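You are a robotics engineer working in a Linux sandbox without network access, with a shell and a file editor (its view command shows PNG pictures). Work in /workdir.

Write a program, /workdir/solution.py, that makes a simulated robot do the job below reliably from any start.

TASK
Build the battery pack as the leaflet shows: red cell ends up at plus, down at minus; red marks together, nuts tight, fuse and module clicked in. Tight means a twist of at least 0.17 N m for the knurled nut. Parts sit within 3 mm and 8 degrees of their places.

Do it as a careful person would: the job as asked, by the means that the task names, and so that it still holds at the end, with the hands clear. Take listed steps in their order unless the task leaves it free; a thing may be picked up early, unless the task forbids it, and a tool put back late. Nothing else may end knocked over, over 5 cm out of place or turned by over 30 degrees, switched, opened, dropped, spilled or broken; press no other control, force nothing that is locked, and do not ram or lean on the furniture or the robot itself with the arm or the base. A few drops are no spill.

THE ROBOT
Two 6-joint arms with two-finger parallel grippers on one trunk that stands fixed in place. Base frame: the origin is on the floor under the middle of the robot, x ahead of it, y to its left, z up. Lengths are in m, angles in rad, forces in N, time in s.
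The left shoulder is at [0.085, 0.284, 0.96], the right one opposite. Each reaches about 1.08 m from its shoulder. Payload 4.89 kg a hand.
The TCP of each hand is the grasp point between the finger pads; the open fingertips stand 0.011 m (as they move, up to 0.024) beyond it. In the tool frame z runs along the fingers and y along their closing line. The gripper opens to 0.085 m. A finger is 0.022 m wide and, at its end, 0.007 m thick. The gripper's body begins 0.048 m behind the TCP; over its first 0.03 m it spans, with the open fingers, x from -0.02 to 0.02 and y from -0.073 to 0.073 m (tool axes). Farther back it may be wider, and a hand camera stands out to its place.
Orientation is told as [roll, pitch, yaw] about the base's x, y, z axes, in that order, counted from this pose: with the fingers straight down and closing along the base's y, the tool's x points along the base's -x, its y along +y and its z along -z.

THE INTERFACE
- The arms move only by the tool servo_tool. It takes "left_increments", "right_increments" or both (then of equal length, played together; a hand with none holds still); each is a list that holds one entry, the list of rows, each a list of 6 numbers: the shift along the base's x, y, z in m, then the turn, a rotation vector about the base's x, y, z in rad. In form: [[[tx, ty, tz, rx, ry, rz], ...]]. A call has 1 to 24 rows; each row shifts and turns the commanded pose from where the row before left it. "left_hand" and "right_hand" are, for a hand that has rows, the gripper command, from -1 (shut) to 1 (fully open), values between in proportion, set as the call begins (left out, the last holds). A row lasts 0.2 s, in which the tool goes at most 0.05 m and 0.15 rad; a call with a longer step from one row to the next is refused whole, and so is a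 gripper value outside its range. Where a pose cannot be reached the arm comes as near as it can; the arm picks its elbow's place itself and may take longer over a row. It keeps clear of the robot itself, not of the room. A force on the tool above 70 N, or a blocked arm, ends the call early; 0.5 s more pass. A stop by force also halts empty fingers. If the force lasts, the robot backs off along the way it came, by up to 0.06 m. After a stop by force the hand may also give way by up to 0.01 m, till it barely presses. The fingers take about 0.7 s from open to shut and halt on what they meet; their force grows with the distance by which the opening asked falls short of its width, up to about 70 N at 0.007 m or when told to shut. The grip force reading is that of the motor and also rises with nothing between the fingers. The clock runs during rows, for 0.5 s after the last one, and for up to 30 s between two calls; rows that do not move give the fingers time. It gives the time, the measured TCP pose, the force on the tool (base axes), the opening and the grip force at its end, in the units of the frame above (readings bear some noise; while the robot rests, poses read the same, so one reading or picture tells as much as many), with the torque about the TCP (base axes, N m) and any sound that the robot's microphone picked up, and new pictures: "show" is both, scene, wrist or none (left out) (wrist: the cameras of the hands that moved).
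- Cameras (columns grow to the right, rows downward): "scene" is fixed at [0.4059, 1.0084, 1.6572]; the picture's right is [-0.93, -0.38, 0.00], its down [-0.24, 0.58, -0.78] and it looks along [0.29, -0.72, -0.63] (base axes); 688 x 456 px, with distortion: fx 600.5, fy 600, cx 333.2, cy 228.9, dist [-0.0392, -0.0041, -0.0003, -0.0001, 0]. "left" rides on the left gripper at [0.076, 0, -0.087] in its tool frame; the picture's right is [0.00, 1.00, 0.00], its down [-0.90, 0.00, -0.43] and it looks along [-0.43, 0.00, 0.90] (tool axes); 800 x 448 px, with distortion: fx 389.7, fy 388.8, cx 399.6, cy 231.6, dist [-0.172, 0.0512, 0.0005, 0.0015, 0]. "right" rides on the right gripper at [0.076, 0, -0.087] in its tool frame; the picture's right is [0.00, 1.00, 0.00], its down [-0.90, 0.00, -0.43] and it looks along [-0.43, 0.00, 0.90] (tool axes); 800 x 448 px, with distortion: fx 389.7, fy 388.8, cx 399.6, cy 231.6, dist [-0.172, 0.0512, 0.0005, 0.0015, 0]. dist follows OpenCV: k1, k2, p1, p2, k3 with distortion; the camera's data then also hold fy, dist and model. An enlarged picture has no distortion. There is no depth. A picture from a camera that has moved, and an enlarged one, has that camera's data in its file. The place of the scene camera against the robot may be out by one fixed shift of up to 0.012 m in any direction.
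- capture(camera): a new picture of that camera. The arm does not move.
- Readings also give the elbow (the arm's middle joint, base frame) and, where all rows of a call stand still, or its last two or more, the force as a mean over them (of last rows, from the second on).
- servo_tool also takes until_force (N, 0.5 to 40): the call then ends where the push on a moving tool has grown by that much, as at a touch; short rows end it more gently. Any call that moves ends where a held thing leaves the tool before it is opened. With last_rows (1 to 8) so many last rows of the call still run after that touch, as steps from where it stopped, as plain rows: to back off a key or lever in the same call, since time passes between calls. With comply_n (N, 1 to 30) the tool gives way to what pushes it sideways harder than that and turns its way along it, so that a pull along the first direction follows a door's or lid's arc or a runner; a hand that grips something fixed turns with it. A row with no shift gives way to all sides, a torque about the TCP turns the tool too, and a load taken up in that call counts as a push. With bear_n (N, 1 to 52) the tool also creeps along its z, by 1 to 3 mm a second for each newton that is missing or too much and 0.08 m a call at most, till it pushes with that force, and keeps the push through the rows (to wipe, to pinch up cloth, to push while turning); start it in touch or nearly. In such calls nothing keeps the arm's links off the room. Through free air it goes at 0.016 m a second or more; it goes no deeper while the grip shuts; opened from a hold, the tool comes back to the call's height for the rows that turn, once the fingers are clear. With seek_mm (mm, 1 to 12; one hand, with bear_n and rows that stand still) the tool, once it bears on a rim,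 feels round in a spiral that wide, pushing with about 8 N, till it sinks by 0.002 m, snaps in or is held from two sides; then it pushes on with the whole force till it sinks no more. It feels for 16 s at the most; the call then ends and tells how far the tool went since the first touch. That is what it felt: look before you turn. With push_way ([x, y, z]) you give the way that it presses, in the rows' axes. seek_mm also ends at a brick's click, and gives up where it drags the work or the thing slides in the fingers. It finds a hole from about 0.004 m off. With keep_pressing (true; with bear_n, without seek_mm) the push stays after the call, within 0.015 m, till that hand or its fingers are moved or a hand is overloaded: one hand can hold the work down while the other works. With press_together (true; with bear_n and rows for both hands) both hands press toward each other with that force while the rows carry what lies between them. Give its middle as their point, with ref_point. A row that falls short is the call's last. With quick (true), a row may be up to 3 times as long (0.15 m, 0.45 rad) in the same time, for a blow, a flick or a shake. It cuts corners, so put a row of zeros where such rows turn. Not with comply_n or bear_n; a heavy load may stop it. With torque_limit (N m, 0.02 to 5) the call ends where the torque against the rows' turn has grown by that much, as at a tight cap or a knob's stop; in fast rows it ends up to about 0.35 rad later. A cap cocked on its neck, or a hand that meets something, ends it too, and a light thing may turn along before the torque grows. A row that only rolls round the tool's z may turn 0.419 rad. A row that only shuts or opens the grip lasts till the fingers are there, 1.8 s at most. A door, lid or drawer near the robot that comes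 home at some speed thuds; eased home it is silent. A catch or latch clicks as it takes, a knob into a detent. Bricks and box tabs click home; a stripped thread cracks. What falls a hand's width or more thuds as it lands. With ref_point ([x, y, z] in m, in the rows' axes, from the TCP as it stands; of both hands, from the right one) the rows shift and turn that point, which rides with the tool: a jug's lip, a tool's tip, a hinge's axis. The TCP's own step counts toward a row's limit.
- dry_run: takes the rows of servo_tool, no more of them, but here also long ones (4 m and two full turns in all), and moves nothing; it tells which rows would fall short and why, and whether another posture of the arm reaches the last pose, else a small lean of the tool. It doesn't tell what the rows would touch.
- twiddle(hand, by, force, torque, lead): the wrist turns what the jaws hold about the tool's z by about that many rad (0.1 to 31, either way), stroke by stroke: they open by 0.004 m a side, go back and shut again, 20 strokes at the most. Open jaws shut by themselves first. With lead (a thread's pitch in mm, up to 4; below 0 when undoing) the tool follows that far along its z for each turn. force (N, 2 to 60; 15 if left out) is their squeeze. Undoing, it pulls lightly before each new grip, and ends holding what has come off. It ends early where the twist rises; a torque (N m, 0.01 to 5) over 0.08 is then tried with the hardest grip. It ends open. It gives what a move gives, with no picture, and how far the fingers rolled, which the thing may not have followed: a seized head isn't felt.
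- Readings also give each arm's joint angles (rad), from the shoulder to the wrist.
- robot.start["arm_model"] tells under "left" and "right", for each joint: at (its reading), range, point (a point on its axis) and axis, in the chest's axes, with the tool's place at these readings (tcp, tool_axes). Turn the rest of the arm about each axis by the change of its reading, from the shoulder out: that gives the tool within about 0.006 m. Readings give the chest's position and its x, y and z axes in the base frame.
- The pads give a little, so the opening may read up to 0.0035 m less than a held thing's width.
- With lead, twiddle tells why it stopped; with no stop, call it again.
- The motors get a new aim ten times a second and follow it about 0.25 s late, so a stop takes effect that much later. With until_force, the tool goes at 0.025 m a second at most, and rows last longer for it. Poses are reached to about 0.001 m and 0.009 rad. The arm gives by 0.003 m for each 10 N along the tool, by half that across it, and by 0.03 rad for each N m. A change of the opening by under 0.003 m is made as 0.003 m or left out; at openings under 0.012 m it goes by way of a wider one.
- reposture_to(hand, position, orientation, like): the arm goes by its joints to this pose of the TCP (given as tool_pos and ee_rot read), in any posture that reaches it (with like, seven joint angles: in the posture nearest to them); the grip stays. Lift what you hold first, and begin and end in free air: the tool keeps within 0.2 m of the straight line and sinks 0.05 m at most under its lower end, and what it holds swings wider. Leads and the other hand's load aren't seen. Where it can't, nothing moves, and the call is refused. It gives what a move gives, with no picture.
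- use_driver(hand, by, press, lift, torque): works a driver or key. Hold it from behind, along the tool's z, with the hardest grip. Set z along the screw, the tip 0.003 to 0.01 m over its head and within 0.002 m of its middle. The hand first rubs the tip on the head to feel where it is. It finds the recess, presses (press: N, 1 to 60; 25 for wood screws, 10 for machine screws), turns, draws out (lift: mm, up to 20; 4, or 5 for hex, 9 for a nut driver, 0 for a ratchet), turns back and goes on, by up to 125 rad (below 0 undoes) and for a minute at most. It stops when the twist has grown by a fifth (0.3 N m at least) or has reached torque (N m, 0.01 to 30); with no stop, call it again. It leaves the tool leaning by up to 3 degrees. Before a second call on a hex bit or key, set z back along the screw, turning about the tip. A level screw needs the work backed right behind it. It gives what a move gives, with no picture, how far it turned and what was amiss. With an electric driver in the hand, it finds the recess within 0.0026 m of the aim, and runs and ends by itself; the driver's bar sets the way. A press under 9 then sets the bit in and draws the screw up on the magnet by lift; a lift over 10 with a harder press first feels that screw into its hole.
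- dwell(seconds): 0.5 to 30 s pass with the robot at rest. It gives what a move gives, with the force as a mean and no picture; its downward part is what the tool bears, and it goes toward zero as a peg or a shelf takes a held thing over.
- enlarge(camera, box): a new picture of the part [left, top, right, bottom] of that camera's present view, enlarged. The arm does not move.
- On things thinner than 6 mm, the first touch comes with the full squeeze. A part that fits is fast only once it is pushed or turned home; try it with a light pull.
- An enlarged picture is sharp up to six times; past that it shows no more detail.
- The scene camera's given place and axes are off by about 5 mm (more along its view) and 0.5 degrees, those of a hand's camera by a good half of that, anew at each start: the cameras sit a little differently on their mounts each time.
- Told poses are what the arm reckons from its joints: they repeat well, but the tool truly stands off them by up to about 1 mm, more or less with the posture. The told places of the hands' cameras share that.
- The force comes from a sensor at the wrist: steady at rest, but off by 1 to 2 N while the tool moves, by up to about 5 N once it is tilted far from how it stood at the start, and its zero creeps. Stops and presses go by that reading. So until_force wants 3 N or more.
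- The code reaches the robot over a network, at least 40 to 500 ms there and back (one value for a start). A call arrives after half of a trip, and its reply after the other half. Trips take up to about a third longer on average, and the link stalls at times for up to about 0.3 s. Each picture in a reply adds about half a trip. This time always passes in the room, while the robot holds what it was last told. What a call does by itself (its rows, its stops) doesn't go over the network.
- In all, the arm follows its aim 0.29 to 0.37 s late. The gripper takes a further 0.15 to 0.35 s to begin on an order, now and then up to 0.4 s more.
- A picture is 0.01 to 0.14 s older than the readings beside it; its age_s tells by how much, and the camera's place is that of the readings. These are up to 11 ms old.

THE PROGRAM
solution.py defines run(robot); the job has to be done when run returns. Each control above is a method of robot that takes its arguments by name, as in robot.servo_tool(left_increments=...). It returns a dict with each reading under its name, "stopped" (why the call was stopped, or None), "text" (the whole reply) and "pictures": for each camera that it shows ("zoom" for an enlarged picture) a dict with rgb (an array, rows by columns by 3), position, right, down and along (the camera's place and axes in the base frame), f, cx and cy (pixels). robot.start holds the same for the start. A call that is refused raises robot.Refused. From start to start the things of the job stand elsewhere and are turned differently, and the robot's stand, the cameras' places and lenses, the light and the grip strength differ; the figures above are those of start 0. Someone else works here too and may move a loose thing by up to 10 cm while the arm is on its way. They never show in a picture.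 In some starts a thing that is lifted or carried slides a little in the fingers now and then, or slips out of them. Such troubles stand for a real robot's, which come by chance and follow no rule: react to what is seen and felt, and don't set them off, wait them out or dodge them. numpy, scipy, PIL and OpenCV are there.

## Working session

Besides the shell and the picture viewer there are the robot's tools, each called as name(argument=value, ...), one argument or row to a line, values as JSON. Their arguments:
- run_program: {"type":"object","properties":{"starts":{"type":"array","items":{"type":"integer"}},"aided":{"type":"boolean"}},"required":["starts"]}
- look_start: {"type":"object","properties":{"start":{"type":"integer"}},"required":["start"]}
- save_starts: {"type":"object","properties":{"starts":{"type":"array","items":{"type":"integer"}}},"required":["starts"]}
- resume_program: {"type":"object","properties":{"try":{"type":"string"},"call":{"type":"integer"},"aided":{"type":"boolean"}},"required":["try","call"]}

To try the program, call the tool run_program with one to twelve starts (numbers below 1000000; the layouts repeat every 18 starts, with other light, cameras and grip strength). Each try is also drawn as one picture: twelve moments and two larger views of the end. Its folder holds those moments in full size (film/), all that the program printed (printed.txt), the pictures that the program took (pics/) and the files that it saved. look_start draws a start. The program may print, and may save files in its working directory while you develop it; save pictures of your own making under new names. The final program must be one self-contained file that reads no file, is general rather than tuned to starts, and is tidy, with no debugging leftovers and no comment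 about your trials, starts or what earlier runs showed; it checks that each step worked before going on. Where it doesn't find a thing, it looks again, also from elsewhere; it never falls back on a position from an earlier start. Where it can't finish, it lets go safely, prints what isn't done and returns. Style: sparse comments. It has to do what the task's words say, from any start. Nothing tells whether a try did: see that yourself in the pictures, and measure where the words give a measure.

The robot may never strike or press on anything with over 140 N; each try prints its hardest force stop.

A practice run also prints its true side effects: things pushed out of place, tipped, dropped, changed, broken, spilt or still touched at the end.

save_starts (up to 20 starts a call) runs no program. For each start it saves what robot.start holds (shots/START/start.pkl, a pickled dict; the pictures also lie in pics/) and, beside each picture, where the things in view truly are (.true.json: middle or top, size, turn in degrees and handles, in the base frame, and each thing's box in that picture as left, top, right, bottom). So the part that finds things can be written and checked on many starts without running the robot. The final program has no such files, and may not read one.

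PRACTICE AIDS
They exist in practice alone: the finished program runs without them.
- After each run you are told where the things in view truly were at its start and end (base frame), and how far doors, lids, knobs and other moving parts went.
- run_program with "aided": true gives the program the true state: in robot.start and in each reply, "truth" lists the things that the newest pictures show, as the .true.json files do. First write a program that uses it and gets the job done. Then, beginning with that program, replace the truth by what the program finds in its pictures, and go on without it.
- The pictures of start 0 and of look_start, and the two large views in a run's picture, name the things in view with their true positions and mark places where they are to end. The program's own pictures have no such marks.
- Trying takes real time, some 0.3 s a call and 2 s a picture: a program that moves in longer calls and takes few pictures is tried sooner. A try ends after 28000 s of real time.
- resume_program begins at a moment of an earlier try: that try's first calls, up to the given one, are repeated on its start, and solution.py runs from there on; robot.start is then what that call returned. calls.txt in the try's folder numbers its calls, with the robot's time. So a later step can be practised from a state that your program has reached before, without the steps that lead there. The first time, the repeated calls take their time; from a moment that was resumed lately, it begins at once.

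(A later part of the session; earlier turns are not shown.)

```bash
cd /workdir && cat src/30_vision.py src/35_find.py
```

```text
# ---------------------------------------------------------------- pictures and model fitting

CONTRAST = {name: np.array(weights, np.float32) for name, weights in {
    'light': (.33, .33, .33), 'dark': (-.33, -.33, -.33), 'red': (.8, -.6, -.2), 'green': (-.7, 1, -.3),
    'blue': (-.9, 0, .9), 'yellow': (.4, .4, -.8), 'orange': (.8, -.2, -.6), 'purple': (.3, -.9, .6)}.items()}


class View:
    def __init__(self, picture, correction=np.eye(4), blockers=()):
        self.rgb = np.ascontiguousarray(picture['rgb'])
        self.told = frame(picture['position'], picture['right'], picture['along'])
        self.pose = self.told @ correction
        self.focal = np.array([picture['f'], picture.get('fy', picture['f'])])
        self.middle = np.array([picture['cx'], picture['cy']])
        self.dist = np.array(picture.get('dist', np.zeros(5)), float)
        self.size = np.array(self.rgb.shape[1::-1])
        self.blockers = list(blockers)
        self.smooth = cv2.GaussianBlur(self.rgb.astype(np.float32), (0, 0), 0.8)
        self.maps = {}

    @property
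    def eye(self):
        return self.pose[:3, 3]

    def project(self, points, pose=None):
        local = apply(inverse(self.pose if pose is None else pose), points)
        depth = np.maximum(local[..., 2], 1e-3)
        x, y = local[..., 0] / depth, local[..., 1] / depth
        k1, k2, p1, p2, k3 = self.dist
        r2 = np.minimum(x * x + y * y, 4.0)
        gain = 1 + r2 * (k1 + r2 * (k2 + r2 * k3))
        return self.middle + self.focal * np.stack([x * gain + 2 * p1 * x * y + p2 * (r2 + 2 * x * x),
                                                    y * gain + 2 * p2 * x * y + p1 * (r2 + 2 * y * y)], -1)

    def ray(self, pixel):
        wanted = (np.asarray(pixel, float) - self.middle) / self.focal
        xy = wanted
        for _ in range(12):
            r2 = xy @ xy
            xy = wanted / (1 + r2 * (self.dist[0] + r2 * self.dist[1]))
        return unit(self.pose[:3, :3] @ np.r_[xy, 1])

    def on_level(self, pixel, z):
        ray = self.ray(pixel)
        return self.eye + ray * (z - self.eye[2]) / min(ray[2], -1e-3)

    def inside(self, pixels, border=2):
        return ((pixels >= border) & (pixels <= self.size - 1 - border)).all(-1)

    def pixel_size(self, point):
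        return max((point - self.eye) @ self.pose[:3, 2], 1e-3) / self.focal[0]

    def shows(self, points, others=()):
        seen = self.inside(self.project(points))
        for pieces, pose in [*self.blockers, *others]:
            back = inverse(pose)
            seen &= ~hidden(pieces, apply(back, self.eye), apply(back, points))
        return seen


def sample(image, pixels):
    flat = pixels.reshape(-1, 2).astype(np.float32)
    count = len(flat)
    flat = np.resize(flat, (-(-count // 512), 512, 2))
    values = cv2.remap(image, flat, None, cv2.INTER_LINEAR, borderMode=cv2.BORDER_REPLICATE)
    return values.reshape(-1, *image.shape[2:])[:count].reshape(*pixels.shape[:-1], *image.shape[2:])


def hidden(pieces, eye, points):
    out = np.zeros(len(points), bool)
    rays = points - eye
    rays /= np.linalg.norm(rays, axis=1, keepdims=True)
    for piece in pieces:
        if piece.planes is not None:
            to = piece.centre - eye
            near = ~out & (to @ to - (rays @ to) ** 2 < piece.radius ** 2)
            if near.any():
                out[near] = piece.hides(eye, points[near])
    return out


def outline(pieces, pose, view, others=()):
    """Visible contour points of a model in its own frame, with image normals and the piece of each."""
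    eye = apply(inverse(pose), view.eye)
    scale = view.pixel_size(pose[:3, 3])
    found = []
    for index, piece in enumerate(pieces):
        if piece.colour is None or piece.facing is not None and unit(eye - piece.centre) @ piece.facing < 0.2:
            continue
        pixels = view.project(apply(pose, piece.points))
        ring = cv2.convexHull(pixels.astype(np.float32), returnPoints=False)[:, 0]
        after = np.roll(ring, -1)
        edges = pixels[after] - pixels[ring]
        lengths = np.linalg.norm(edges, axis=1) + 1e-9
        ends = np.cumsum(lengths)
        count = int(np.clip(ends[-1] * scale / (2 * MM), 12, 70))
        at = (np.arange(count) + 0.5) * ends[-1] / count
        k = np.searchsorted(ends, at)
        share = (1 - (ends[k] - at) / lengths[k])[:, None]
        points = piece.points[ring[k]] * (1 - share) + piece.points[after[k]] * share
        normals = np.c_[edges[k, 1], -edges[k, 0]] / lengths[k, None]
        normals *= np.sign(((pixels[ring[k]] - pixels.mean(0)) * normals).sum(1, keepdims=True))
        found.append(np.c_[points, normals, np.full(count, index)])
    if not found:
        return np.zeros((0, 3)), np.zeros((0, 2)), np.zeros(0, int)
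    found = np.vstack(found)
    found = found[view.shows(apply(pose, found[:, :3]), [(pieces, pose), *others])]
    return found[:, :3], found[:, 3:5], found[:, 5].astype(int)


def match(pieces, pose, view, reach, others=()):
    """Looks across the model's contours for the picture's edges, up to reach (m) away."""
    points, normals, index = outline(pieces, pose, view, others)
    if not len(points):
        return points, normals, np.zeros((0, 2)), np.zeros(0), index
    pixels = view.project(apply(pose, points))
    span = max(reach / view.pixel_size(pose[:3, 3]), 2.0)
    step = max(0.5, span / 14)
    steps = np.arange(-int(span / step) - 2, int(span / step) + 3) * step
    along = normals[:, ::-1] * [1, -1]
    lines = pixels[:, None] + normals[:, None] * steps[:, None]
    profile = sum(sample(view.smooth, lines + side * along[:, None]) for side in (-1.5, 0, 1.5)) / 3
    fall = (profile[:, :-2] - profile[:, 2:]) / (2 * step) ** 0.5
    strength = np.linalg.norm(fall, axis=2) / 1.7
    for i in np.unique(index):
        if pieces[i].colour in CONTRAST:
            mine = index == i
            strength[mine] = np.sqrt(np.maximum(fall[mine] @ CONTRAST[pieces[i].colour], 0) * strength[mine])
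    inner = strength[:, 1:-1]
    peak = (inner >= strength[:, :-2]) & (inner >= strength[:, 2:])
    best = (peak * np.sqrt(inner) * np.exp(-0.7 * (steps[2:-2] / span) ** 2)).argmax(1) + 1
    rows = np.arange(len(best))
    before, top, after = (strength[rows, best + k] for k in (-1, 0, 1))
    offset = steps[best + 1] + step * np.clip((before - after) / np.minimum(2 * (before - 2 * top + after), -1e-6), -.5, .5)
    weight = np.clip((top - 1.5) / 4, 0, 1) * peak[rows, best - 1]
    return points, normals, pixels + normals * offset[:, None], weight, index


def misses(pose, view, found, camera=None):
    points, normals, edges = found[:3]
    return ((view.project(apply(pose, points), camera) - edges) * normals).sum(1) * view.pixel_size(pose[:3, 3])


def improved(errors, weight, state, softs, noise):
    """One robust Gauss-Newton step. The state is in units of its own doubt."""
    error, ones = errors(state), np.eye(len(state))
    slope = np.stack([(errors(state + 1e-3 * e) - error) / 1e-3 for e in ones], 1)
    change = 0 * state
    for soft in softs:
        w = weight / (1 + ((error + slope @ change) / soft) ** 2) ** 2 / (noise + soft) ** 2
        change = -np.linalg.solve(slope.T * w @ slope + ones, slope.T * w @ error + state)
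    return state + change


def fit(pieces, guess, views, spread, reach=4 * MM, axes=np.eye(3), others=()):
    """Refines a pose on the pictures' edges. spread: its doubt along and about the axes (mm, degrees).

    Gives the pose and the share of the contour that the pictures bear out."""
    basis = np.kron(np.eye(2), axes) * np.r_[np.array(spread[:3]) * MM, np.radians(spread[3:])]
    state = np.zeros(6)
    fine = max((0.3 if len(views) == 1 else 0.5) * MM, 0.8 * np.mean([view.pixel_size(guess[:3, 3]) for view in views]))
    for width in np.geomspace(max(reach, 2 * fine), 2 * fine, 5):
        pose = nudge(guess, basis @ state)
        found = [match(pieces, pose, view, width, others) for view in views]
        weight = np.concatenate([f[3] for f in found])
        if weight.sum() < 6:
            return guess, 0.0

        def errors(s):
            moved = nudge(guess, basis @ s)
            return np.concatenate([misses(moved, view, f) for view, f in zip(views, found)])

        state = improved(errors, weight, state, np.geomspace(0.6 * width, max(0.15 * width, fine / 2), 6), 4 * fine)
    return nudge(guess, basis @ state), float(np.mean(weight * (np.abs(errors(state)) < fine * 1.3)))


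# ---------------------------------------------------------------- finding things

HUES = {'red': (-2, 13, 0.42), 'orange': (24, 13, 0.5), 'yellow': (50, 11, 0.55), 'green': (135, 36, 0.26),
        'blue': (222, 16, 0.55), 'purple': (268, 26, 0.27)}


def ramp(values, middle, width):
    return np.clip((values - middle) / width + 0.5, 0, 1)


def colour_map(view, colour):
    if colour not in view.maps:
        if colour.startswith('not '):
            result = 1 - colour_map(view, colour[4:])
        elif colour == 'cell':
            result = cv2.morphologyEx(np.maximum(colour_map(view, 'green'), colour_map(view, 'red')), cv2.MORPH_CLOSE, np.ones((7, 7)))
        else:
            hue, saturation, value = cv2.split(cv2.cvtColor(view.smooth / 255, cv2.COLOR_RGB2HSV))
            if colour in HUES:
                middle, half, least = HUES[colour]
                result = ramp(-np.abs((hue - middle + 180) % 360 - 180), -half, 6) * ramp(saturation, least, 0.14) * ramp(value, 0.14, 0.08)
            elif colour == 'dark':
                result = ramp(-value, -0.45, 0.15) * ramp(-saturation * value, -0.13, 0.06)
            else:
                result = ramp(value, 0.5, 0.25) * ramp(-saturation, -0.16 if colour == 'pale' else -0.25, 0.1)
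        view.maps[colour] = result.astype(np.float32)
    return view.maps[colour]


def uncovered(view, things, margin=3):
    """1 where the picture shows none of these things, nor the fingers."""
    free = np.ones(view.rgb.shape[:2], np.uint8)
    for pieces, pose in [*view.blockers, *things]:
        for piece in pieces:
            points = apply(pose, piece.points)
            points = points[(points - view.eye) @ view.pose[:3, 2] > 0.01]
            if piece.planes is not None and len(points) > 2:
                cv2.fillConvexPoly(free, cv2.convexHull(np.clip(view.project(points), -4000, 4000).astype(np.int32)), 0)
    return cv2.erode(free, np.ones((2 * margin + 1,) * 2, np.uint8)).astype(np.float32)


def level_at(pack, point):
    x, y, _ = np.moveaxis(apply(inverse(pack), point) / MM, -1, 0)
    on_board = (x > BOARD[0][0]) & (x < BOARD[0][1]) & (y > BOARD[1][0]) & (y < BOARD[1][1])
    return pack[2, 3] + np.where(on_board, MAT, TABLE) * MM


class Survey:
    """Pictures of a stretch of the bench, laid over each other on a level grid."""

    def __init__(self, views, ground, step, known=()):
        self.views, self.ground, self.step = views, ground, step
        self.across = unit(ground[1, 0] - ground[0, 0]), unit(ground[0, 1] - ground[0, 0])
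        self.free = [uncovered(view, known) for view in views]
        self.layers = {}

    @classmethod
    def over(cls, views, pack, xs, ys, step, known=()):
        x, y = np.meshgrid(np.arange(*xs, step), np.arange(*ys, step), indexing='ij')
        ground = apply(pack, np.stack([x, y, 0 * x], -1))
        ground[..., 2] = level_at(pack, ground)
        return cls(views, ground, step, known)

    def sights(self, height):
        if height not in self.layers:
            points = self.ground + Z * height
            self.layers[height] = []
            for view, free in zip(self.views, self.free):
                pixels = view.project(points).astype(np.float32)
                to = points - view.eye
                weight = view.inside(pixels) * sample(free, pixels) * (to[..., 2] ** 2 / (to ** 2).sum(-1)) ** 2
                self.layers[height].append((view, pixels, weight.astype(np.float32)))
        return self.layers[height]

    def layer(self, colour, height):
        height = round(height / (4 * MM)) * 4 * MM
        if (colour, height) not in self.layers:
            sights = self.sights(height)
            total = sum(weight for _, _, weight in sights)
            self.layers[colour, height] = sum(sample(colour_map(view, colour), at) * weight for view, at, weight in sights) / (total + 0.02)
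        return self.layers[colour, height]

    def proposals(self, part, count):
        """The likeliest poses of a coloured part, the best for each spot and way of lying."""
        found = []
        for lie in part.rests:
            upright = abs(lie[2, 2]) > 0.9
            first = apply(lie, part.probes[0][1])
            spots = np.argwhere(ndimage.maximum_filter(self.layer(part.probes[0][0], first[:, 2].mean()) > 0.4,
                                                       2 * int(np.hypot(*first.T[:2]).min() / self.step) + 5))
            if not len(spots):
                continue
            yaws = [0] if part.round and upright else range(0, 360, 6 if part.radius > 0.05 else 12)
            scores = np.ones((len(yaws), len(spots)))
            for row, yaw in zip(scores, yaws):
                for colour, points in part.probes:
                    total = 0
                    for point in apply(turn(Z, yaw) @ lie, points):
                        at = np.clip(spots + np.rint([point @ way / self.step for way in self.across]).astype(int), 0, np.array(self.ground.shape[:2]) - 1)
                        total = total + self.layer(colour, point[2])[at[:, 0], at[:, 1]]
                    row *= 0.1 + 0.9 * total / len(points)
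            best = scores.max(0) ** (2 / len(part.probes))
            for _ in range(count):
                k = best.argmax()
                if best[k] < 0.3:
                    break
                found.append((best[k], shift(*self.ground[tuple(spots[k])]) @ turn(Z, yaws[scores[:, k].argmax()]) @ lie))
                best[np.linalg.norm(spots - spots[k], axis=1) * self.step < max(0.5 * part.radius, 0.016)] = 0
        return sorted(found, key=lambda entry: -entry[0])

    def oddities(self, count):
        """Spots with sharp, curved edges that no known thing accounts for, in each picture that shows them."""
        energy = []
        for view, free in zip(self.views, self.free):
            picture = np.log(view.smooth + 60)
            sharp = picture - cv2.GaussianBlur(picture, (0, 0), 3)
            du, dv = (np.clip(cv2.Sobel(sharp, -1, *order) / 8, -0.04, 0.04) * free[..., None] for order in ((1, 0), (0, 1)))
            width = 5 * MM / view.pixel_size(view.on_level(view.middle, self.ground[0, 0, 2]))
            uu, uv, vv = (cv2.GaussianBlur((a * b).mean(2), (0, 0), width) for a, b in ((du, du), (du, dv), (dv, dv)))
            energy.append(np.maximum((uu + vv) / 2 - np.hypot((uu - vv) / 2, uv), 0) ** 0.25)
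        odd = 0
        for height in (8 * MM, 20 * MM):
            sights = self.sights(height)
            total = sum(sample(e, at) * weight for e, (_, at, weight) in zip(energy, sights))
            odd = np.maximum(odd, 100 * (total / (sum(weight for _, _, weight in sights) + 0.1)) ** 2)
        odd = ndimage.gaussian_filter(odd, 3 * MM / self.step)
        peaks = np.argwhere((odd == ndimage.maximum_filter(odd, int(20 * MM / self.step))) & (odd > 0.1))
        peaks = sorted(peaks, key=lambda at: -odd[tuple(at)])[:count]
        return [(odd[tuple(at)], self.ground[tuple(at)]) for at in peaks]


def best_views(views, point, count, others=()):
    near = point + np.array([[0, 0, 0], [8, 8, 0], [8, -8, 0], [-8, 8, 0], [-8, -8, 0]]) * MM
    worth = [view.shows(near, others).mean() ** 2 * unit(view.eye - point)[2] / view.pixel_size(point) for view in views]
    return [views[k] for k in np.argsort(worth)[::-1][:count] if worth[k] > 0.3 * max(worth) > 0]


def coloured(part, pose, views, others=()):
    """The share of the part's coloured contour that has the right colour on its inner side."""
    shares = {}
    for view in views:
        points, normals, index = outline(part.pieces, pose, view, others)
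        for i in np.unique(index):
            if part.pieces[i].colour in HUES:
                pixels = view.project(apply(pose, points[index == i])) - normals[index == i] * 2 * MM / view.pixel_size(pose[:3, 3])
                shares.setdefault(part.pieces[i].colour, []).extend(sample(colour_map(view, part.pieces[i].colour), pixels))
    return np.mean([np.mean(values) for values in shares.values()]) if shares else 0.0


def nearby(things, point, reach=0.16):
    return [(pieces, pose) for pieces, pose in things if np.linalg.norm(pose[:3, 3] - point) < reach or len(pieces) > 30]


def recognise(part, survey, count, known=()):
    """Up to count poses of a coloured part that the pictures bear out."""
    tried = []
    for likeness, guess in survey.proposals(part, count + 3):
        if any(worth > 0.6 and overlap(part, guess, part, pose) for worth, pose in tried):
            continue
        others = nearby(known, guess[:3, 3])
        views = best_views(survey.views, guess[:3, 3], 3, others)
        if views:
            pose, quality = fit(part.pieces, guess, views, (5, 5, 3, 3, 3, 10), 5 * MM, others=others)
            tried.append((np.sqrt(quality * coloured(part, pose, views, others)), pose))
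    kept = []
    for worth, pose in sorted(tried, key=lambda entry: -entry[0]):
        if worth > 0.45 and not any(overlap(part, pose, part, other) for _, other in kept):
            kept.append((worth, pose))
    return kept[:count]


def overlap(part, pose, other, other_pose, depth=1.2 * MM):
    if distance(pose, other_pose) > part.radius + other.radius:
        return False
    points = apply(inverse(other_pose) @ pose, np.vstack([part.cloud, part.cloud * 0.5]))
    return distance(pose, other_pose) < 0.012 or any(piece.planes is not None and piece.gap(points).min() < -depth for piece in other.pieces)


def edge_field(view, point):
    """For each pixel the cosine and sine of twice its edge's direction; zero where there is no edge."""
    width = max(round(0.7 * MM / view.pixel_size(point)), 1)
    if width not in view.maps:
        picture = cv2.GaussianBlur(view.smooth, (0, 0), 0.8 * np.sqrt(width ** 2 - 0.99))
        du, dv = (cv2.Sobel(picture, -1, *order) * width / 8 for order in ((1, 0), (0, 1)))
        uu, uv, vv = ((a * b).mean(2) for a, b in ((du, du), (du, dv), (dv, dv)))
        usual = cv2.blur(uu + vv, (6 * width + 1,) * 2)
        view.maps[width] = np.dstack([uu - vv, 2 * uv]) / (0.5 * (uu + vv) + usual + 8)[..., None]
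    return view.maps[width]


def scan(pieces, guess, views, offsets, others=()):
    """The offset of the guess at which its contours lie best on the pictures' edges: (score, pose)."""
    scores, count = np.zeros(len(offsets)), 20
    for view in views:
        points, normals, _ = outline(pieces, guess, view, others)
        if len(points):
            moves = view.project(guess[:3, 3] + offsets) - view.project(guess[:3, 3])
            field = sample(edge_field(view, guess[:3, 3]), view.project(apply(guess, points)) + moves[:, None])
            scores += field[..., 0] @ (normals[:, 0] ** 2 - normals[:, 1] ** 2) + field[..., 1] @ (2 * normals[:, 0] * normals[:, 1])
            count += len(points)
    return scores.max() / count, shift(*offsets[scores.argmax()]) @ guess


def identify(ground, views, parts, others=()):
    """Which of the plain round parts lies at this spot, and how: (quality, part, pose)."""
    tried = []
    for part in parts:
        for lie in part.rests:
            tilt = angle(lie[:3, 2], Z)
            yaws = range(0, 1 if tilt < 1 else 180 if tilt > 89 else 360, 15 if tilt > 89 else 30)
            across = np.arange(-1, 1.01, 0.125) * max(10 * MM, 1.1 * lie[2, 3] if tilt < 89 else part.radius)
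            offsets = np.array(grid_of(across, across, np.array((-2, 1, 4) if tilt > 89 else (0, 2) if tilt < 1 else (-7, -3, 1, 5)) * MM))
            scanned = [scan(part.pieces, shift(*ground) @ turn(Z, yaw) @ lie, views, offsets, others) for yaw in yaws]
            for _, guess in sorted(scanned, key=lambda entry: -entry[0])[:2]:
                pose, quality = fit(part.pieces, guess, views, (3, 3, 3, 10, 10, 10), 2.5 * MM, others=others)
                tried.append((np.sqrt(quality * max(scan(part.pieces, pose, views, np.zeros((1, 3)), others)[0], 0)), part, pose))
    return max(tried, key=lambda entry: entry[0])


def track(pieces, guess, views, spread, axes=np.eye(3), others=()):
    """Like fit, after a search along the first two axes, as wide as one and a half times their spread."""
    offsets = np.array(grid_of(*[np.linspace(-1.5, 1.5, 2 * int(min(4 * s, 12)) + 1) * s * MM for s in spread[:2]], [0])) @ axes.T
    return fit(pieces, scan(pieces, guess, views, offsets, others)[1], views, spread, 1.8 * MM, axes, others)


def calibrate(views, pack, opening):
    """The camera's offset from its told place, from pictures of the holder and the fingers: (offset, holder pose, quality)."""
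    prior = np.r_[np.full(3, 3 * MM), np.full(3, 0.006), np.full(3, 0.02), 0.0002, 0.0002, 0.05, np.tile([0.0005] * 3 + [0.002] * 3, len(views))]
    strips, tools = finger_strips(opening), [view.blockers[0][1] for view in views]
    bare = [copy.copy(view) for view in views]
    for view in bare:
        view.blockers = []

    def unpack(s):
        steps = (s * prior).reshape(-1, 6)
        pose = nudge(pack, steps[1])
        return nudge(np.eye(4), steps[0]), pose, [nudge(pose, step) for step in steps[2:]]

    state = np.zeros(len(prior))
    holders = [fit(HOLDER.pieces, pack, [view], (6, 6, 4, 0.5, 0.5, 3), 8 * MM)[0] for view in views]
    for reach in (1.5 * MM, 1.0 * MM, 0.8 * MM):
        found = [match(HOLDER.pieces, pose, view, reach) for pose, view in zip(holders, views)]
        for tool, view in zip(tools, bare) if state.any() else ():
            found.append(match(strips, fit(strips, tool, [view], (2, 2, 2, 0.5, 0.5, 0.5), 2.5 * MM)[0], view, 0.8 * MM))

        def errors(s):
            offset, _, poses = unpack(s)
            return np.concatenate([misses(pose, view, f, view.told @ offset) for pose, view, f in zip(poses + tools, views * 2, found)])

        state = improved(errors, np.concatenate([f[3] for f in found]), state, np.geomspace(12 * MM, 0.4 * MM, 10), 0.3 * MM)
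        offset, pose, holders = unpack(state)
        for view in views + bare:
            view.pose = view.told @ offset
    return offset, pose, float(np.mean(np.abs(errors(state)) < 0.5 * MM))


def plus_marks(pack, views):
    """The two columns of pockets whose mark has a cross bar."""
    def bar(y):
        points = apply(pack, np.array([(-5, y, 0), (5, y, 0)]) * MM)
        values = [sample(view.smooth, view.project(points)).mean(1)[view.shows(points, [(HOLDER.pieces, pack)])] for view in views]
        return np.median(np.concatenate(values))

    return sorted(COLUMNS, key=bar)[2:]
```

```bash
cd /workdir && cat src/38_reach.py src/40_arm.py src/45_plan.py
```

```text
# ---------------------------------------------------------------- reach and clearance

UPPER_ARM, FOREARM, WRIST_SIDE, WRIST_DROP, HAND_LENGTH = 0.425, 0.392, 0.134, 0.1, 0.242
JOINT_RANGE = np.array([[-2.967, -1.658, 0.035, -1.152, -2.967, -3.054], [2.967, 1.955, 2.862, 4.765, 2.967, 3.054]])
LINK_RADIUS = 0.058
BALL = np.array([unit(np.array(way, float)) for way in itertools.product((-1, 0, 1), repeat=3) if any(way)])


def pointing(position, yaw=0, lean=0):
    return shift(*position) @ turn(Z, yaw) @ turn(Y, 180 - lean)


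def raised(pose, height):
    return shift(z=height) @ pose


def dot(a, b):
    return (a * b).sum(-1)


class Linkage:
    """The kinematics of one arm, elbow up. Takes stacks of poses and of joint angles."""

    def __init__(self, name):
        self.name = name
        self.side = 1 if name == 'left' else -1
        self.bias = np.zeros(3)

    @property
    def base(self):
        return np.array([0.06, 0.42 * self.side, 0.96]) + self.bias

    @staticmethod
    def plane(swing):
        cos, sin = np.cos(swing), np.sin(swing)
        return np.stack([cos, sin, 0 * cos], -1), np.stack([-sin, cos, 0 * cos], -1)

    def solve(self, poses):
        """The joint angles, and a cost that grows toward the arm's limits and is infinite beyond them."""
        way = poses[..., :3, 2]
        wrist = poses[..., :3, 3] - HAND_LENGTH * way - self.base
        swing = np.arctan2(wrist[..., 1], wrist[..., 0])
        swing = swing + self.side * np.arcsin(WRIST_SIDE / np.maximum(np.hypot(wrist[..., 0], wrist[..., 1]), WRIST_SIDE))
        ahead, aside = self.plane(swing)
        bend = np.arcsin(np.clip(self.side * dot(way, aside), -1, 1))
        pitch = np.arctan2(-dot(way, ahead), -way[..., 2])
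        link = np.cos(pitch)[..., None] * ahead - np.sin(pitch)[..., None] * Z
        end = wrist - WRIST_DROP * link
        span = np.linalg.norm(np.stack([dot(end, ahead), end[..., 2]]), axis=0)
        elbow = np.arccos(np.clip((span ** 2 - UPPER_ARM ** 2 - FOREARM ** 2) / (2 * UPPER_ARM * FOREARM), -1, 1))
        shoulder = np.arctan2(dot(end, ahead), end[..., 2]) - np.arctan2(FOREARM * np.sin(elbow), UPPER_ARM + FOREARM * np.cos(elbow))
        roll = np.arctan2(self.side * dot(np.cross(link, poses[..., :3, 0]), way), -dot(link, poses[..., :3, 0]))
        joints = np.stack([-self.side * swing, shoulder, elbow, shoulder + elbow - pitch, bend + np.pi / 2, roll], -1)
        slack = UPPER_ARM + FOREARM - span
        room = np.minimum(joints - JOINT_RANGE[0], JOINT_RANGE[1] - joints)[..., [0, 1, 3, 4, 5]].min(-1)
        good = (slack > 0.003) & (room > 0.06) & (np.abs(bend) < 1.3)
        return joints, np.where(good, 0.008 / np.maximum(slack, 1e-3) + 0.04 / np.maximum(room, 1e-3) + 0.02 * roll ** 2, np.inf)

    def chain(self, joints):
        """The tool's pose, and the middles of balls that cover the forearm and the wrist."""
        swing, shoulder, elbow, wrist, bend, roll = np.moveaxis(joints[..., None], -2, 0)
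        ahead, aside = self.plane(-self.side * swing[..., 0])
        pitch = shoulder + elbow - wrist
        start = self.base + UPPER_ARM * (np.sin(shoulder) * ahead + np.cos(shoulder) * Z)
        end = start + FOREARM * (np.sin(shoulder + elbow) * ahead + np.cos(shoulder + elbow) * Z)
        link = np.cos(pitch) * ahead - np.sin(pitch) * Z
        way = -np.sin(bend) * (np.sin(pitch) * ahead + np.cos(pitch) * Z) - self.side * np.cos(bend) * aside
        corner = end - self.side * WRIST_SIDE * aside
        hub = corner + WRIST_DROP * link
        x = -np.cos(roll) * link + self.side * np.sin(roll) * np.cross(way, link)
        poses = np.tile(np.eye(4), (*joints.shape[:-1], 1, 1))
        poses[..., :3, :] = np.stack([x, np.cross(way, x), way, hub + HAND_LENGTH * way], -1)
        balls = [end + share * (start - end) for share in (0, 0.25, 0.5)] + [(end + corner) / 2, corner, hub, hub + 0.05 * way]
        return poses, np.stack(balls, -2)

    def within_reach(self, pose):
        for _ in range(60):
            if self.solve(pose)[1] < 1:
                break
            pose = shift(*0.006 * unit((self.base - pose[:3, 3]) * [1, 1, 0])) @ pose
        return pose


def skin(balls):
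    return (balls[..., None, :] + LINK_RADIUS * BALL).reshape(-1, 3)


ROOM = [box((BENCH[0][0], 400), (-800, 800), (-60, TABLE)), box(*BOARD, (TABLE, MAT)), box((BENCH[0][1], 400), (-800, 800), (TABLE, 300)),
        box((BENCH[0][0], 400), (BENCH[1][1] + 80, 800), (TABLE, 300)), box((BENCH[0][0], 400), (-800, BENCH[1][0] - 80), (TABLE, 300))]
UNSEEN = [box(*BENCH, (TABLE, 60))]
TIGHT, ROOMY, WIDE = 1, 3, 14


class Terrain:
    """The heights of everything on the bench, on a millimetre grid, widened by a margin."""

    def __init__(self, pack, things):
        self.corner = pack[:2, 3] - (0.35, 0.75)
        heights = np.full((700, 1500), pack[2, 3] - 0.1, np.float32)
        solids = [apply(pose, piece.points) for pieces, pose in [(ROOM, pack), *things] for piece in pieces if piece.planes is not None]
        for points in sorted(solids, key=lambda points: points[:, 2].max()):
            spots = np.rint((points[:, :2] - self.corner)[:, ::-1] / MM * 16).astype(np.int32)
            cv2.fillConvexPoly(heights, cv2.convexHull(spots), float(points[:, 2].max()), shift=4)
        self.maps = {margin: cv2.dilate(heights, cv2.getStructuringElement(cv2.MORPH_ELLIPSE, (2 * margin + 1,) * 2))
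                     for margin in (TIGHT, ROOMY, WIDE)}

    def rise(self, points, margin):
        """How far the points must go up to be clear; below zero, how far they may come down."""
        spots = np.clip(((points[:, :2] - self.corner) / MM + 0.5).astype(int), 0, (699, 1499))
        return float((self.maps[margin][spots[:, 0], spots[:, 1]] - points[:, 2]).max())


# ---------------------------------------------------------------- the arms

class Trouble(Exception):
    pass


class Link:
    """The robot and its newest readings."""

    def __init__(self, robot):
        self.robot, self.reading = robot, dict(robot.start)

    def call(self, control, **arguments):
        try:
            reply = getattr(self.robot, control)(**arguments)
        except self.robot.Refused as refusal:
            raise Trouble(f'{control} was refused: {refusal}')
        self.reading.update(reply)
        return reply


class Arm(Linkage):
    def __init__(self, link, name):
        super().__init__(name)
        self.link = link
        self.correction = np.eye(4)
        self.lens = View(link.reading['pictures'][name])
        self.mount = inverse(self.pose) @ self.lens.told
        self.aim = self.pose
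        self.held = self.hold = self.grasp = None

    def read(self, key):
        return np.array(self.link.reading[f'{self.name}_{key}'])

    @property
    def pose(self):
        pose = shift(*self.read('tool_pos') + self.bias)
        pose[:3, :3] = Rotation.from_euler('xyz', self.read('ee_rot')).as_matrix()
        return pose @ turn(Y, 180)

    @property
    def joints(self):
        return np.delete(self.read('joint angles'), 2)

    @property
    def opening(self):
        return float(self.read('gripper_width')) / MM

    def play(self, poses, opening=None, **options):
        """Steers the commanded pose through these poses. Gives the reason if that was stopped."""
        if opening is not None:
            options[f'{self.name}_hand'] = float(np.clip(opening / 42.5 - 1, -1, 1))
        for first in range(0, len(poses), 24):
            stretch = [self.aim, *poses[first:first + 24]]
            rows = [between(a, b).round(6).tolist() for a, b in zip(stretch, stretch[1:])]
            stopped = self.link.call('servo_tool', **{f'{self.name}_increments': [rows]}, **options)['stopped']
            # Readings scatter round the commanded pose, so they only nudge its estimate.
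            miss = between(stretch[-1], self.pose)
            self.aim = self.pose if stopped or np.linalg.norm(miss[:3]) > 1.5 * MM else nudge(stretch[-1], 0.3 * miss)
            if stopped:
                return stopped

    def follow(self, poses, opening=None):
        stopped = self.play([*poses, poses[-1]], opening)
        if stopped:
            raise Trouble(f'the {self.name} arm was stopped: {stopped}')
        if distance(self.pose, poses[-1]) > 0.01:
            raise Trouble(f'the {self.name} arm fell short')

    def stretch(self, target, step):
        way = between(self.aim, target)
        count = int(max(np.linalg.norm(way[:3]) / step, np.linalg.norm(way[3:]) / (3 * step))) + 1
        return [nudge(self.aim, way * k / count) for k in range(1, count + 1)]

    def line(self, target, step=0.03):
        self.follow(self.stretch(target, step))

    def settle(self, target):
        """The arm ignores very small steps, so it takes up the last bit with a hop."""
        for _ in range(2):
            miss = between(self.pose, target)
            if np.linalg.norm(miss[:2]) < 0.3 * MM and np.linalg.norm(miss[3:]) < 0.006:
                break
            self.aim = self.pose
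            self.follow([raised(target, 3 * MM), target])

    def feel(self, target, force=4.0, opening=None, step=0.005):
        """Goes straight toward the target. True if it touched something on the way."""
        return bool(self.play(self.stretch(target, step), opening, until_force=force))

    def set_opening(self, width):
        self.play([self.aim], width)

    def push(self, force, **options):
        reply = self.link.call('servo_tool', **{f'{self.name}_increments': [[[0.0] * 6] * 2]}, bear_n=force, push_way=[0, 0, -1], **options)
        self.aim = self.pose
        return reply

    def sweep(self, start, end):
        """Joint angles from start to end, close enough for one row each."""
        count = 1
        while True:
            joints = np.linspace(start, end, count + 1)
            poses = self.chain(joints)[0]
            steps = np.array([between(a, b) for a, b in zip(poses, poses[1:])])
            excess = max(np.linalg.norm(steps[:, :3], axis=1).max() / 0.046, np.linalg.norm(steps[:, 3:], axis=1).max() / 0.138)
            if excess <= 1:
                return joints[1:]
            count = max(count + 1, int(count * excess))

    def cloud(self):
        opening = max(round(self.opening), 0)
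        if self.held is None:
            return hand_cloud(OPEN, min(opening, OPEN))[::3]
        return np.vstack([hand_cloud(opening, opening)[::3], apply(self.grasp, self.held.part.cloud)])

    def route(self, target, terrain, other, berth=0.015):
        """Poses that lead to the target over everything on the bench and clear of the other arm, if there are any."""
        goal, strain = self.solve(target)
        if not np.isfinite(strain):
            raise Trouble(f'a pose is out of the {self.name} arm\'s reach')
        own = self.cloud()
        theirs = cKDTree(np.vstack([apply(other.pose, other.cloud()), skin(other.chain(other.joints)[1])]))

        def room(joints):
            pose, balls = self.chain(joints)
            points = np.vstack([apply(pose, own), skin(balls)])
            return min(-terrain.rise(points, WIDE), theirs.query(points[::4], distance_upper_bound=berth + 0.02)[0].min() - berth)

        needed = min(0.008, room(self.joints) - 0.002)
        for height, back in ((0, 0), (0.03, 0), (0.06, 0), (0.1, 0), (0.15, 0), (0.06, 0.12), (0.15, 0.2)):
            aside = shift(-back, self.side * back, height)
            stops = [self.solve(self.within_reach(aside @ pose))[0] for pose in (self.pose, target) if height]
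            stops = [self.joints, *stops, goal]
            path = np.vstack([self.sweep(a, b) for a, b in zip(stops, stops[1:])])
            halves = (path + np.vstack([stops[0], path[:-1]])) / 2
            if all(room(joints) >= needed for joints in np.vstack([path, halves])):
                return self.chain(path)[0]

    def travel(self, poses):
        if poses is None:
            raise Trouble(f'there is no free way for the {self.name} arm')
        self.follow(poses, OPEN if self.held is None else None)

    def view(self, picture):
        picture = dict(picture, position=np.array(picture['position']) + self.bias)
        return View(picture, self.correction, [(finger_pieces(self.opening * MM), self.pose)])

    def look(self):
        return self.view(self.link.call('capture', camera=self.name)['pictures'][self.name])

    def look_at(self, points):
        """An enlarged picture that takes in these points."""
        pixels = np.clip(self.lens.project(points, self.pose @ self.mount @ self.correction), 0, self.lens.size)
        low, high = pixels.min(0), pixels.max(0)
        half = self.lens.size / 2 * np.clip(((high - low + 30) / self.lens.size).max(), 1 / 6, 1)
        middle = np.clip((low + high) / 2, half, self.lens.size - half)
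        area = np.r_[middle - half, middle + half].astype(int).tolist()
        return self.view(self.link.call('enlarge', camera=self.name, box=area)['pictures']['zoom'])


# ---------------------------------------------------------------- planning

Grab = namedtuple('Grab', 'cost arm hold twin opening short')
Meeting = namedtuple('Meeting', 'pose twin')
Leg = namedtuple('Leg', 'cost grabs goal')
HOVER, HEADROOM = 0.055, 0.014
HANDOVER_COST, RELAY_COST = 4.0, 8.0
PASSING_GAP = 8


def squared_up(part, pose):
    """For a round part, the like pose whose y axis is level."""
    if not part.round:
        return pose
    axis = pose[:3, 2]
    if abs(axis[2]) > 0.999:
        return frame(pose[:3, 3], X, Z * np.sign(axis[2]))
    return frame(pose[:3, 3], np.cross(np.cross(Z, axis), axis), axis)


class Planner:
    """Chooses hands and holds that take one kind of part from one pose to another."""

    def __init__(self, part, arms, pack, terrain):
        self.part, self.arms, self.pack, self.terrain = part, arms, pack, terrain
        self.meetings = {}

    def clearance(self, tool, hold, gaps, short):
        """(cost, opening, height lost) of the best way to fit the fingers in here."""
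        ways = []
        for rank, gap in enumerate(gaps):
            opening = min(round(hold.width + 2 * gap), OPEN)
            points = apply(tool, hand_cloud(opening, round(hold.width)))
            for margin, cost in ((ROOMY, 0), (TIGHT, 1.2)):
                lost = self.terrain.rise(points, margin) + 0.6 * MM
                if lost <= short:
                    ways.append((cost + 0.6 * rank + max(lost, 0) * 60, opening, max(lost, 0)))
            if ways and min(ways)[0] < 0.6:
                break
        return min(ways, default=None)

    def grabs(self, pose, holds=None, gaps=(7, 3.5), short=0.0):
        """The best way to apply each hold with each hand to the part at this pose."""
        found = {}
        twins = np.array(self.part.twins)
        lift = max(HOVER, self.terrain.rise(apply(pose, self.part.cloud), WIDE) + HEADROOM)
        for hold in holds or HOLDS[self.part]:
            tools = pose @ twins @ hold.pose
            downward = (tools[:, 2, 2] < -0.42) & (np.abs(tools[:, 2, 1]) < 0.3)
            if not downward.any():
                continue
            fits = functools.cache(lambda k: self.clearance(tools[k], hold, gaps, short))
            for arm in self.arms:
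                joints, strain = arm.solve(tools)
                costs = np.where(downward, np.maximum(strain, arm.solve(raised(tools, lift))[1]), np.inf)
                costs += (1 + tools[:, 2, 2]) + 4 * np.abs(tools[:, 2, 1]) + hold.cost / 2
                best = np.inf
                for k in np.argsort(costs):
                    if costs[k] >= best:
                        break
                    if fits(k) and costs[k] + fits(k)[0] < best and self.terrain.rise(skin(arm.chain(joints[k])[1]), WIDE) < -0.01:
                        clear = self.terrain.rise(apply(tools[k], hand_cloud(OPEN, round(hold.width))), WIDE) + HEADROOM
                        if clear < lift or np.isfinite(arm.solve(raised(tools[k], clear))[1]):
                            best = costs[k] + fits(k)[0]
                            found[arm, hold] = Grab(best, arm, hold, twins[k], *fits(k)[1:])
        return found

    def meeting(self, giver, taker):
        """Where the part is best passed between two grabs, the hands coming from above and from their own sides."""
        key = giver.arm, giver.hold, taker.hold
        if key not in self.meetings:
            self.meetings[key] = None
            best = 0
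            for twin in self.part.twins[::6 if self.part.round else 1]:
                tools = giver.hold.pose, twin @ taker.hold.pose
                room = hands_apart(tools, [round(grab.hold.width + 2 * PASSING_GAP) for grab in (giver, taker)])
                ways = tools[0][:3, 2], tools[1][:3, 2]
                if room <= best or not 80 < angle(*ways) < 140:
                    continue
                lie = frame(np.zeros(3), Y, -Z) @ inverse(frame(np.zeros(3), giver.arm.side * (ways[1] - ways[0]), ways[0] + ways[1]))
                for height, (x, y) in itertools.product((0.115, 0.15), ((-0.04, 0.1), (-0.09, 0.04), (-0.14, -0.05))):
                    pose = shift(*self.pack[:3, 3] + (x, y, height)) @ lie
                    if all(self.roomy(grab.arm, pose @ tool) for grab, tool in zip((giver, taker), tools)):
                        best, self.meetings[key] = room, Meeting(pose, twin)
                        break
        return self.meetings[key]

    def roomy(self, arm, tool):
        joints, strain = arm.solve(np.array([tool, tool @ shift(z=-0.08)]))
        points = np.vstack([apply(tool, hand_cloud(40, 40)), skin(arm.chain(joints[0])[1])])
        return strain.max() < 0.8 and self.terrain.rise(points, WIDE) < -HEADROOM

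    def link(self, start, end, goal):
        """The cheapest leg from the grabs at the start to those at the goal, by way of the other hand if need be."""
        legs = [Leg(start[key].cost + end[key].cost, (start[key], end[key]), goal) for key in start if key in end]
        passing = [Grab(0, arm, hold, np.eye(4), 0, 0) for arm in self.arms for hold in HOLDS[self.part] if hold.passing]
        for first, last in itertools.product(start.values(), end.values()) if passing else ():
            cost = first.cost + last.cost + HANDOVER_COST
            if first.arm is last.arm:
                legs += [Leg(cost + HANDOVER_COST / 2, (first, middle, last), goal) for middle in passing if middle.arm is not first.arm]
            elif first.hold.passing or last.hold.passing:
                legs.append(Leg(cost, (first, last), goal))
        for leg in sorted(legs, key=lambda leg: leg.cost):
            if all(a.arm is b.arm or self.meeting(a, b) for a, b in zip(leg.grabs, leg.grabs[1:])):
                return leg

    def free_poses(self, near):
        """Ways to set the part down on open stretches of the mat."""
        spots = apply(self.pack, np.array(grid_of(range(-150, 180, 10), range(-350, 351, 10), [MAT])) * MM)
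        flat = np.abs(self.terrain.maps[TIGHT] - spots[0, 2]) < 2 * MM
        room = cv2.distanceTransform(flat.astype(np.uint8), cv2.DIST_L2, 5)[tuple(((spots[:, :2] - self.terrain.corner) / MM).astype(int).T)] * MM
        room -= self.part.radius
        worth = np.where(room > 0.004, np.minimum(room, 0.03), -np.inf) - 0.03 * np.linalg.norm(spots - near, axis=1) - 0.1 * np.maximum(spots[:, 0] - 0.75, 0)
        for _ in range(5):
            spot = spots[worth.argmax()]
            if not np.isfinite(worth.max()):
                return
            worth[np.linalg.norm(spots - spot, axis=1) < 0.07] = -np.inf
            for lie in self.part.settings:
                for yaw in [0] if self.part.round and abs(lie[2, 2]) > 0.9 else range(0, 360, 30):
                    yield shift(*spot) @ turn(Z, yaw) @ lie

    def relay(self, start, end, near):
        """The first leg of the cheapest way that sets the part down once or twice."""
        stops = [(pose, grabs) for pose in self.free_poses(near) if (grabs := self.grabs(pose, gaps=(7,)))]
        into = [(leg, grabs) for pose, grabs in stops if (leg := self.link(start, grabs, pose))]
        onward = [(leg.cost, grabs) for _, grabs in stops if (leg := self.link(grabs, end, None))]
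        ways = [(first.cost + cost, first) for first, grabs in into for cost, others in onward if grabs is others]
        if not ways:
            ways = [(first.cost + grabs[key].cost + others[key].cost + cost + RELAY_COST, first)
                    for first, grabs in into for cost, others in onward for key in grabs if key in others]
        cost, first = min(ways, key=lambda way: way[0], default=(0, None))
        return first and first._replace(cost=cost + RELAY_COST)


def hands_apart(tools, openings):
    """The room between the bodies of two hands; none if their fingers meet."""
    clouds = [hand_cloud(opening, opening - 2 * PASSING_GAP)[::2] for opening in openings]
    room = np.inf
    for mine, theirs in ((0, 1), (1, 0)):
        gaps = cKDTree(apply(tools[theirs], clouds[theirs])).query(apply(tools[mine], clouds[mine]), distance_upper_bound=0.06)[0]
        room = min(room, gaps[clouds[mine][:, 2] < -0.048].min(), 0.06) * (gaps.min() > 0.003)
    return room
```

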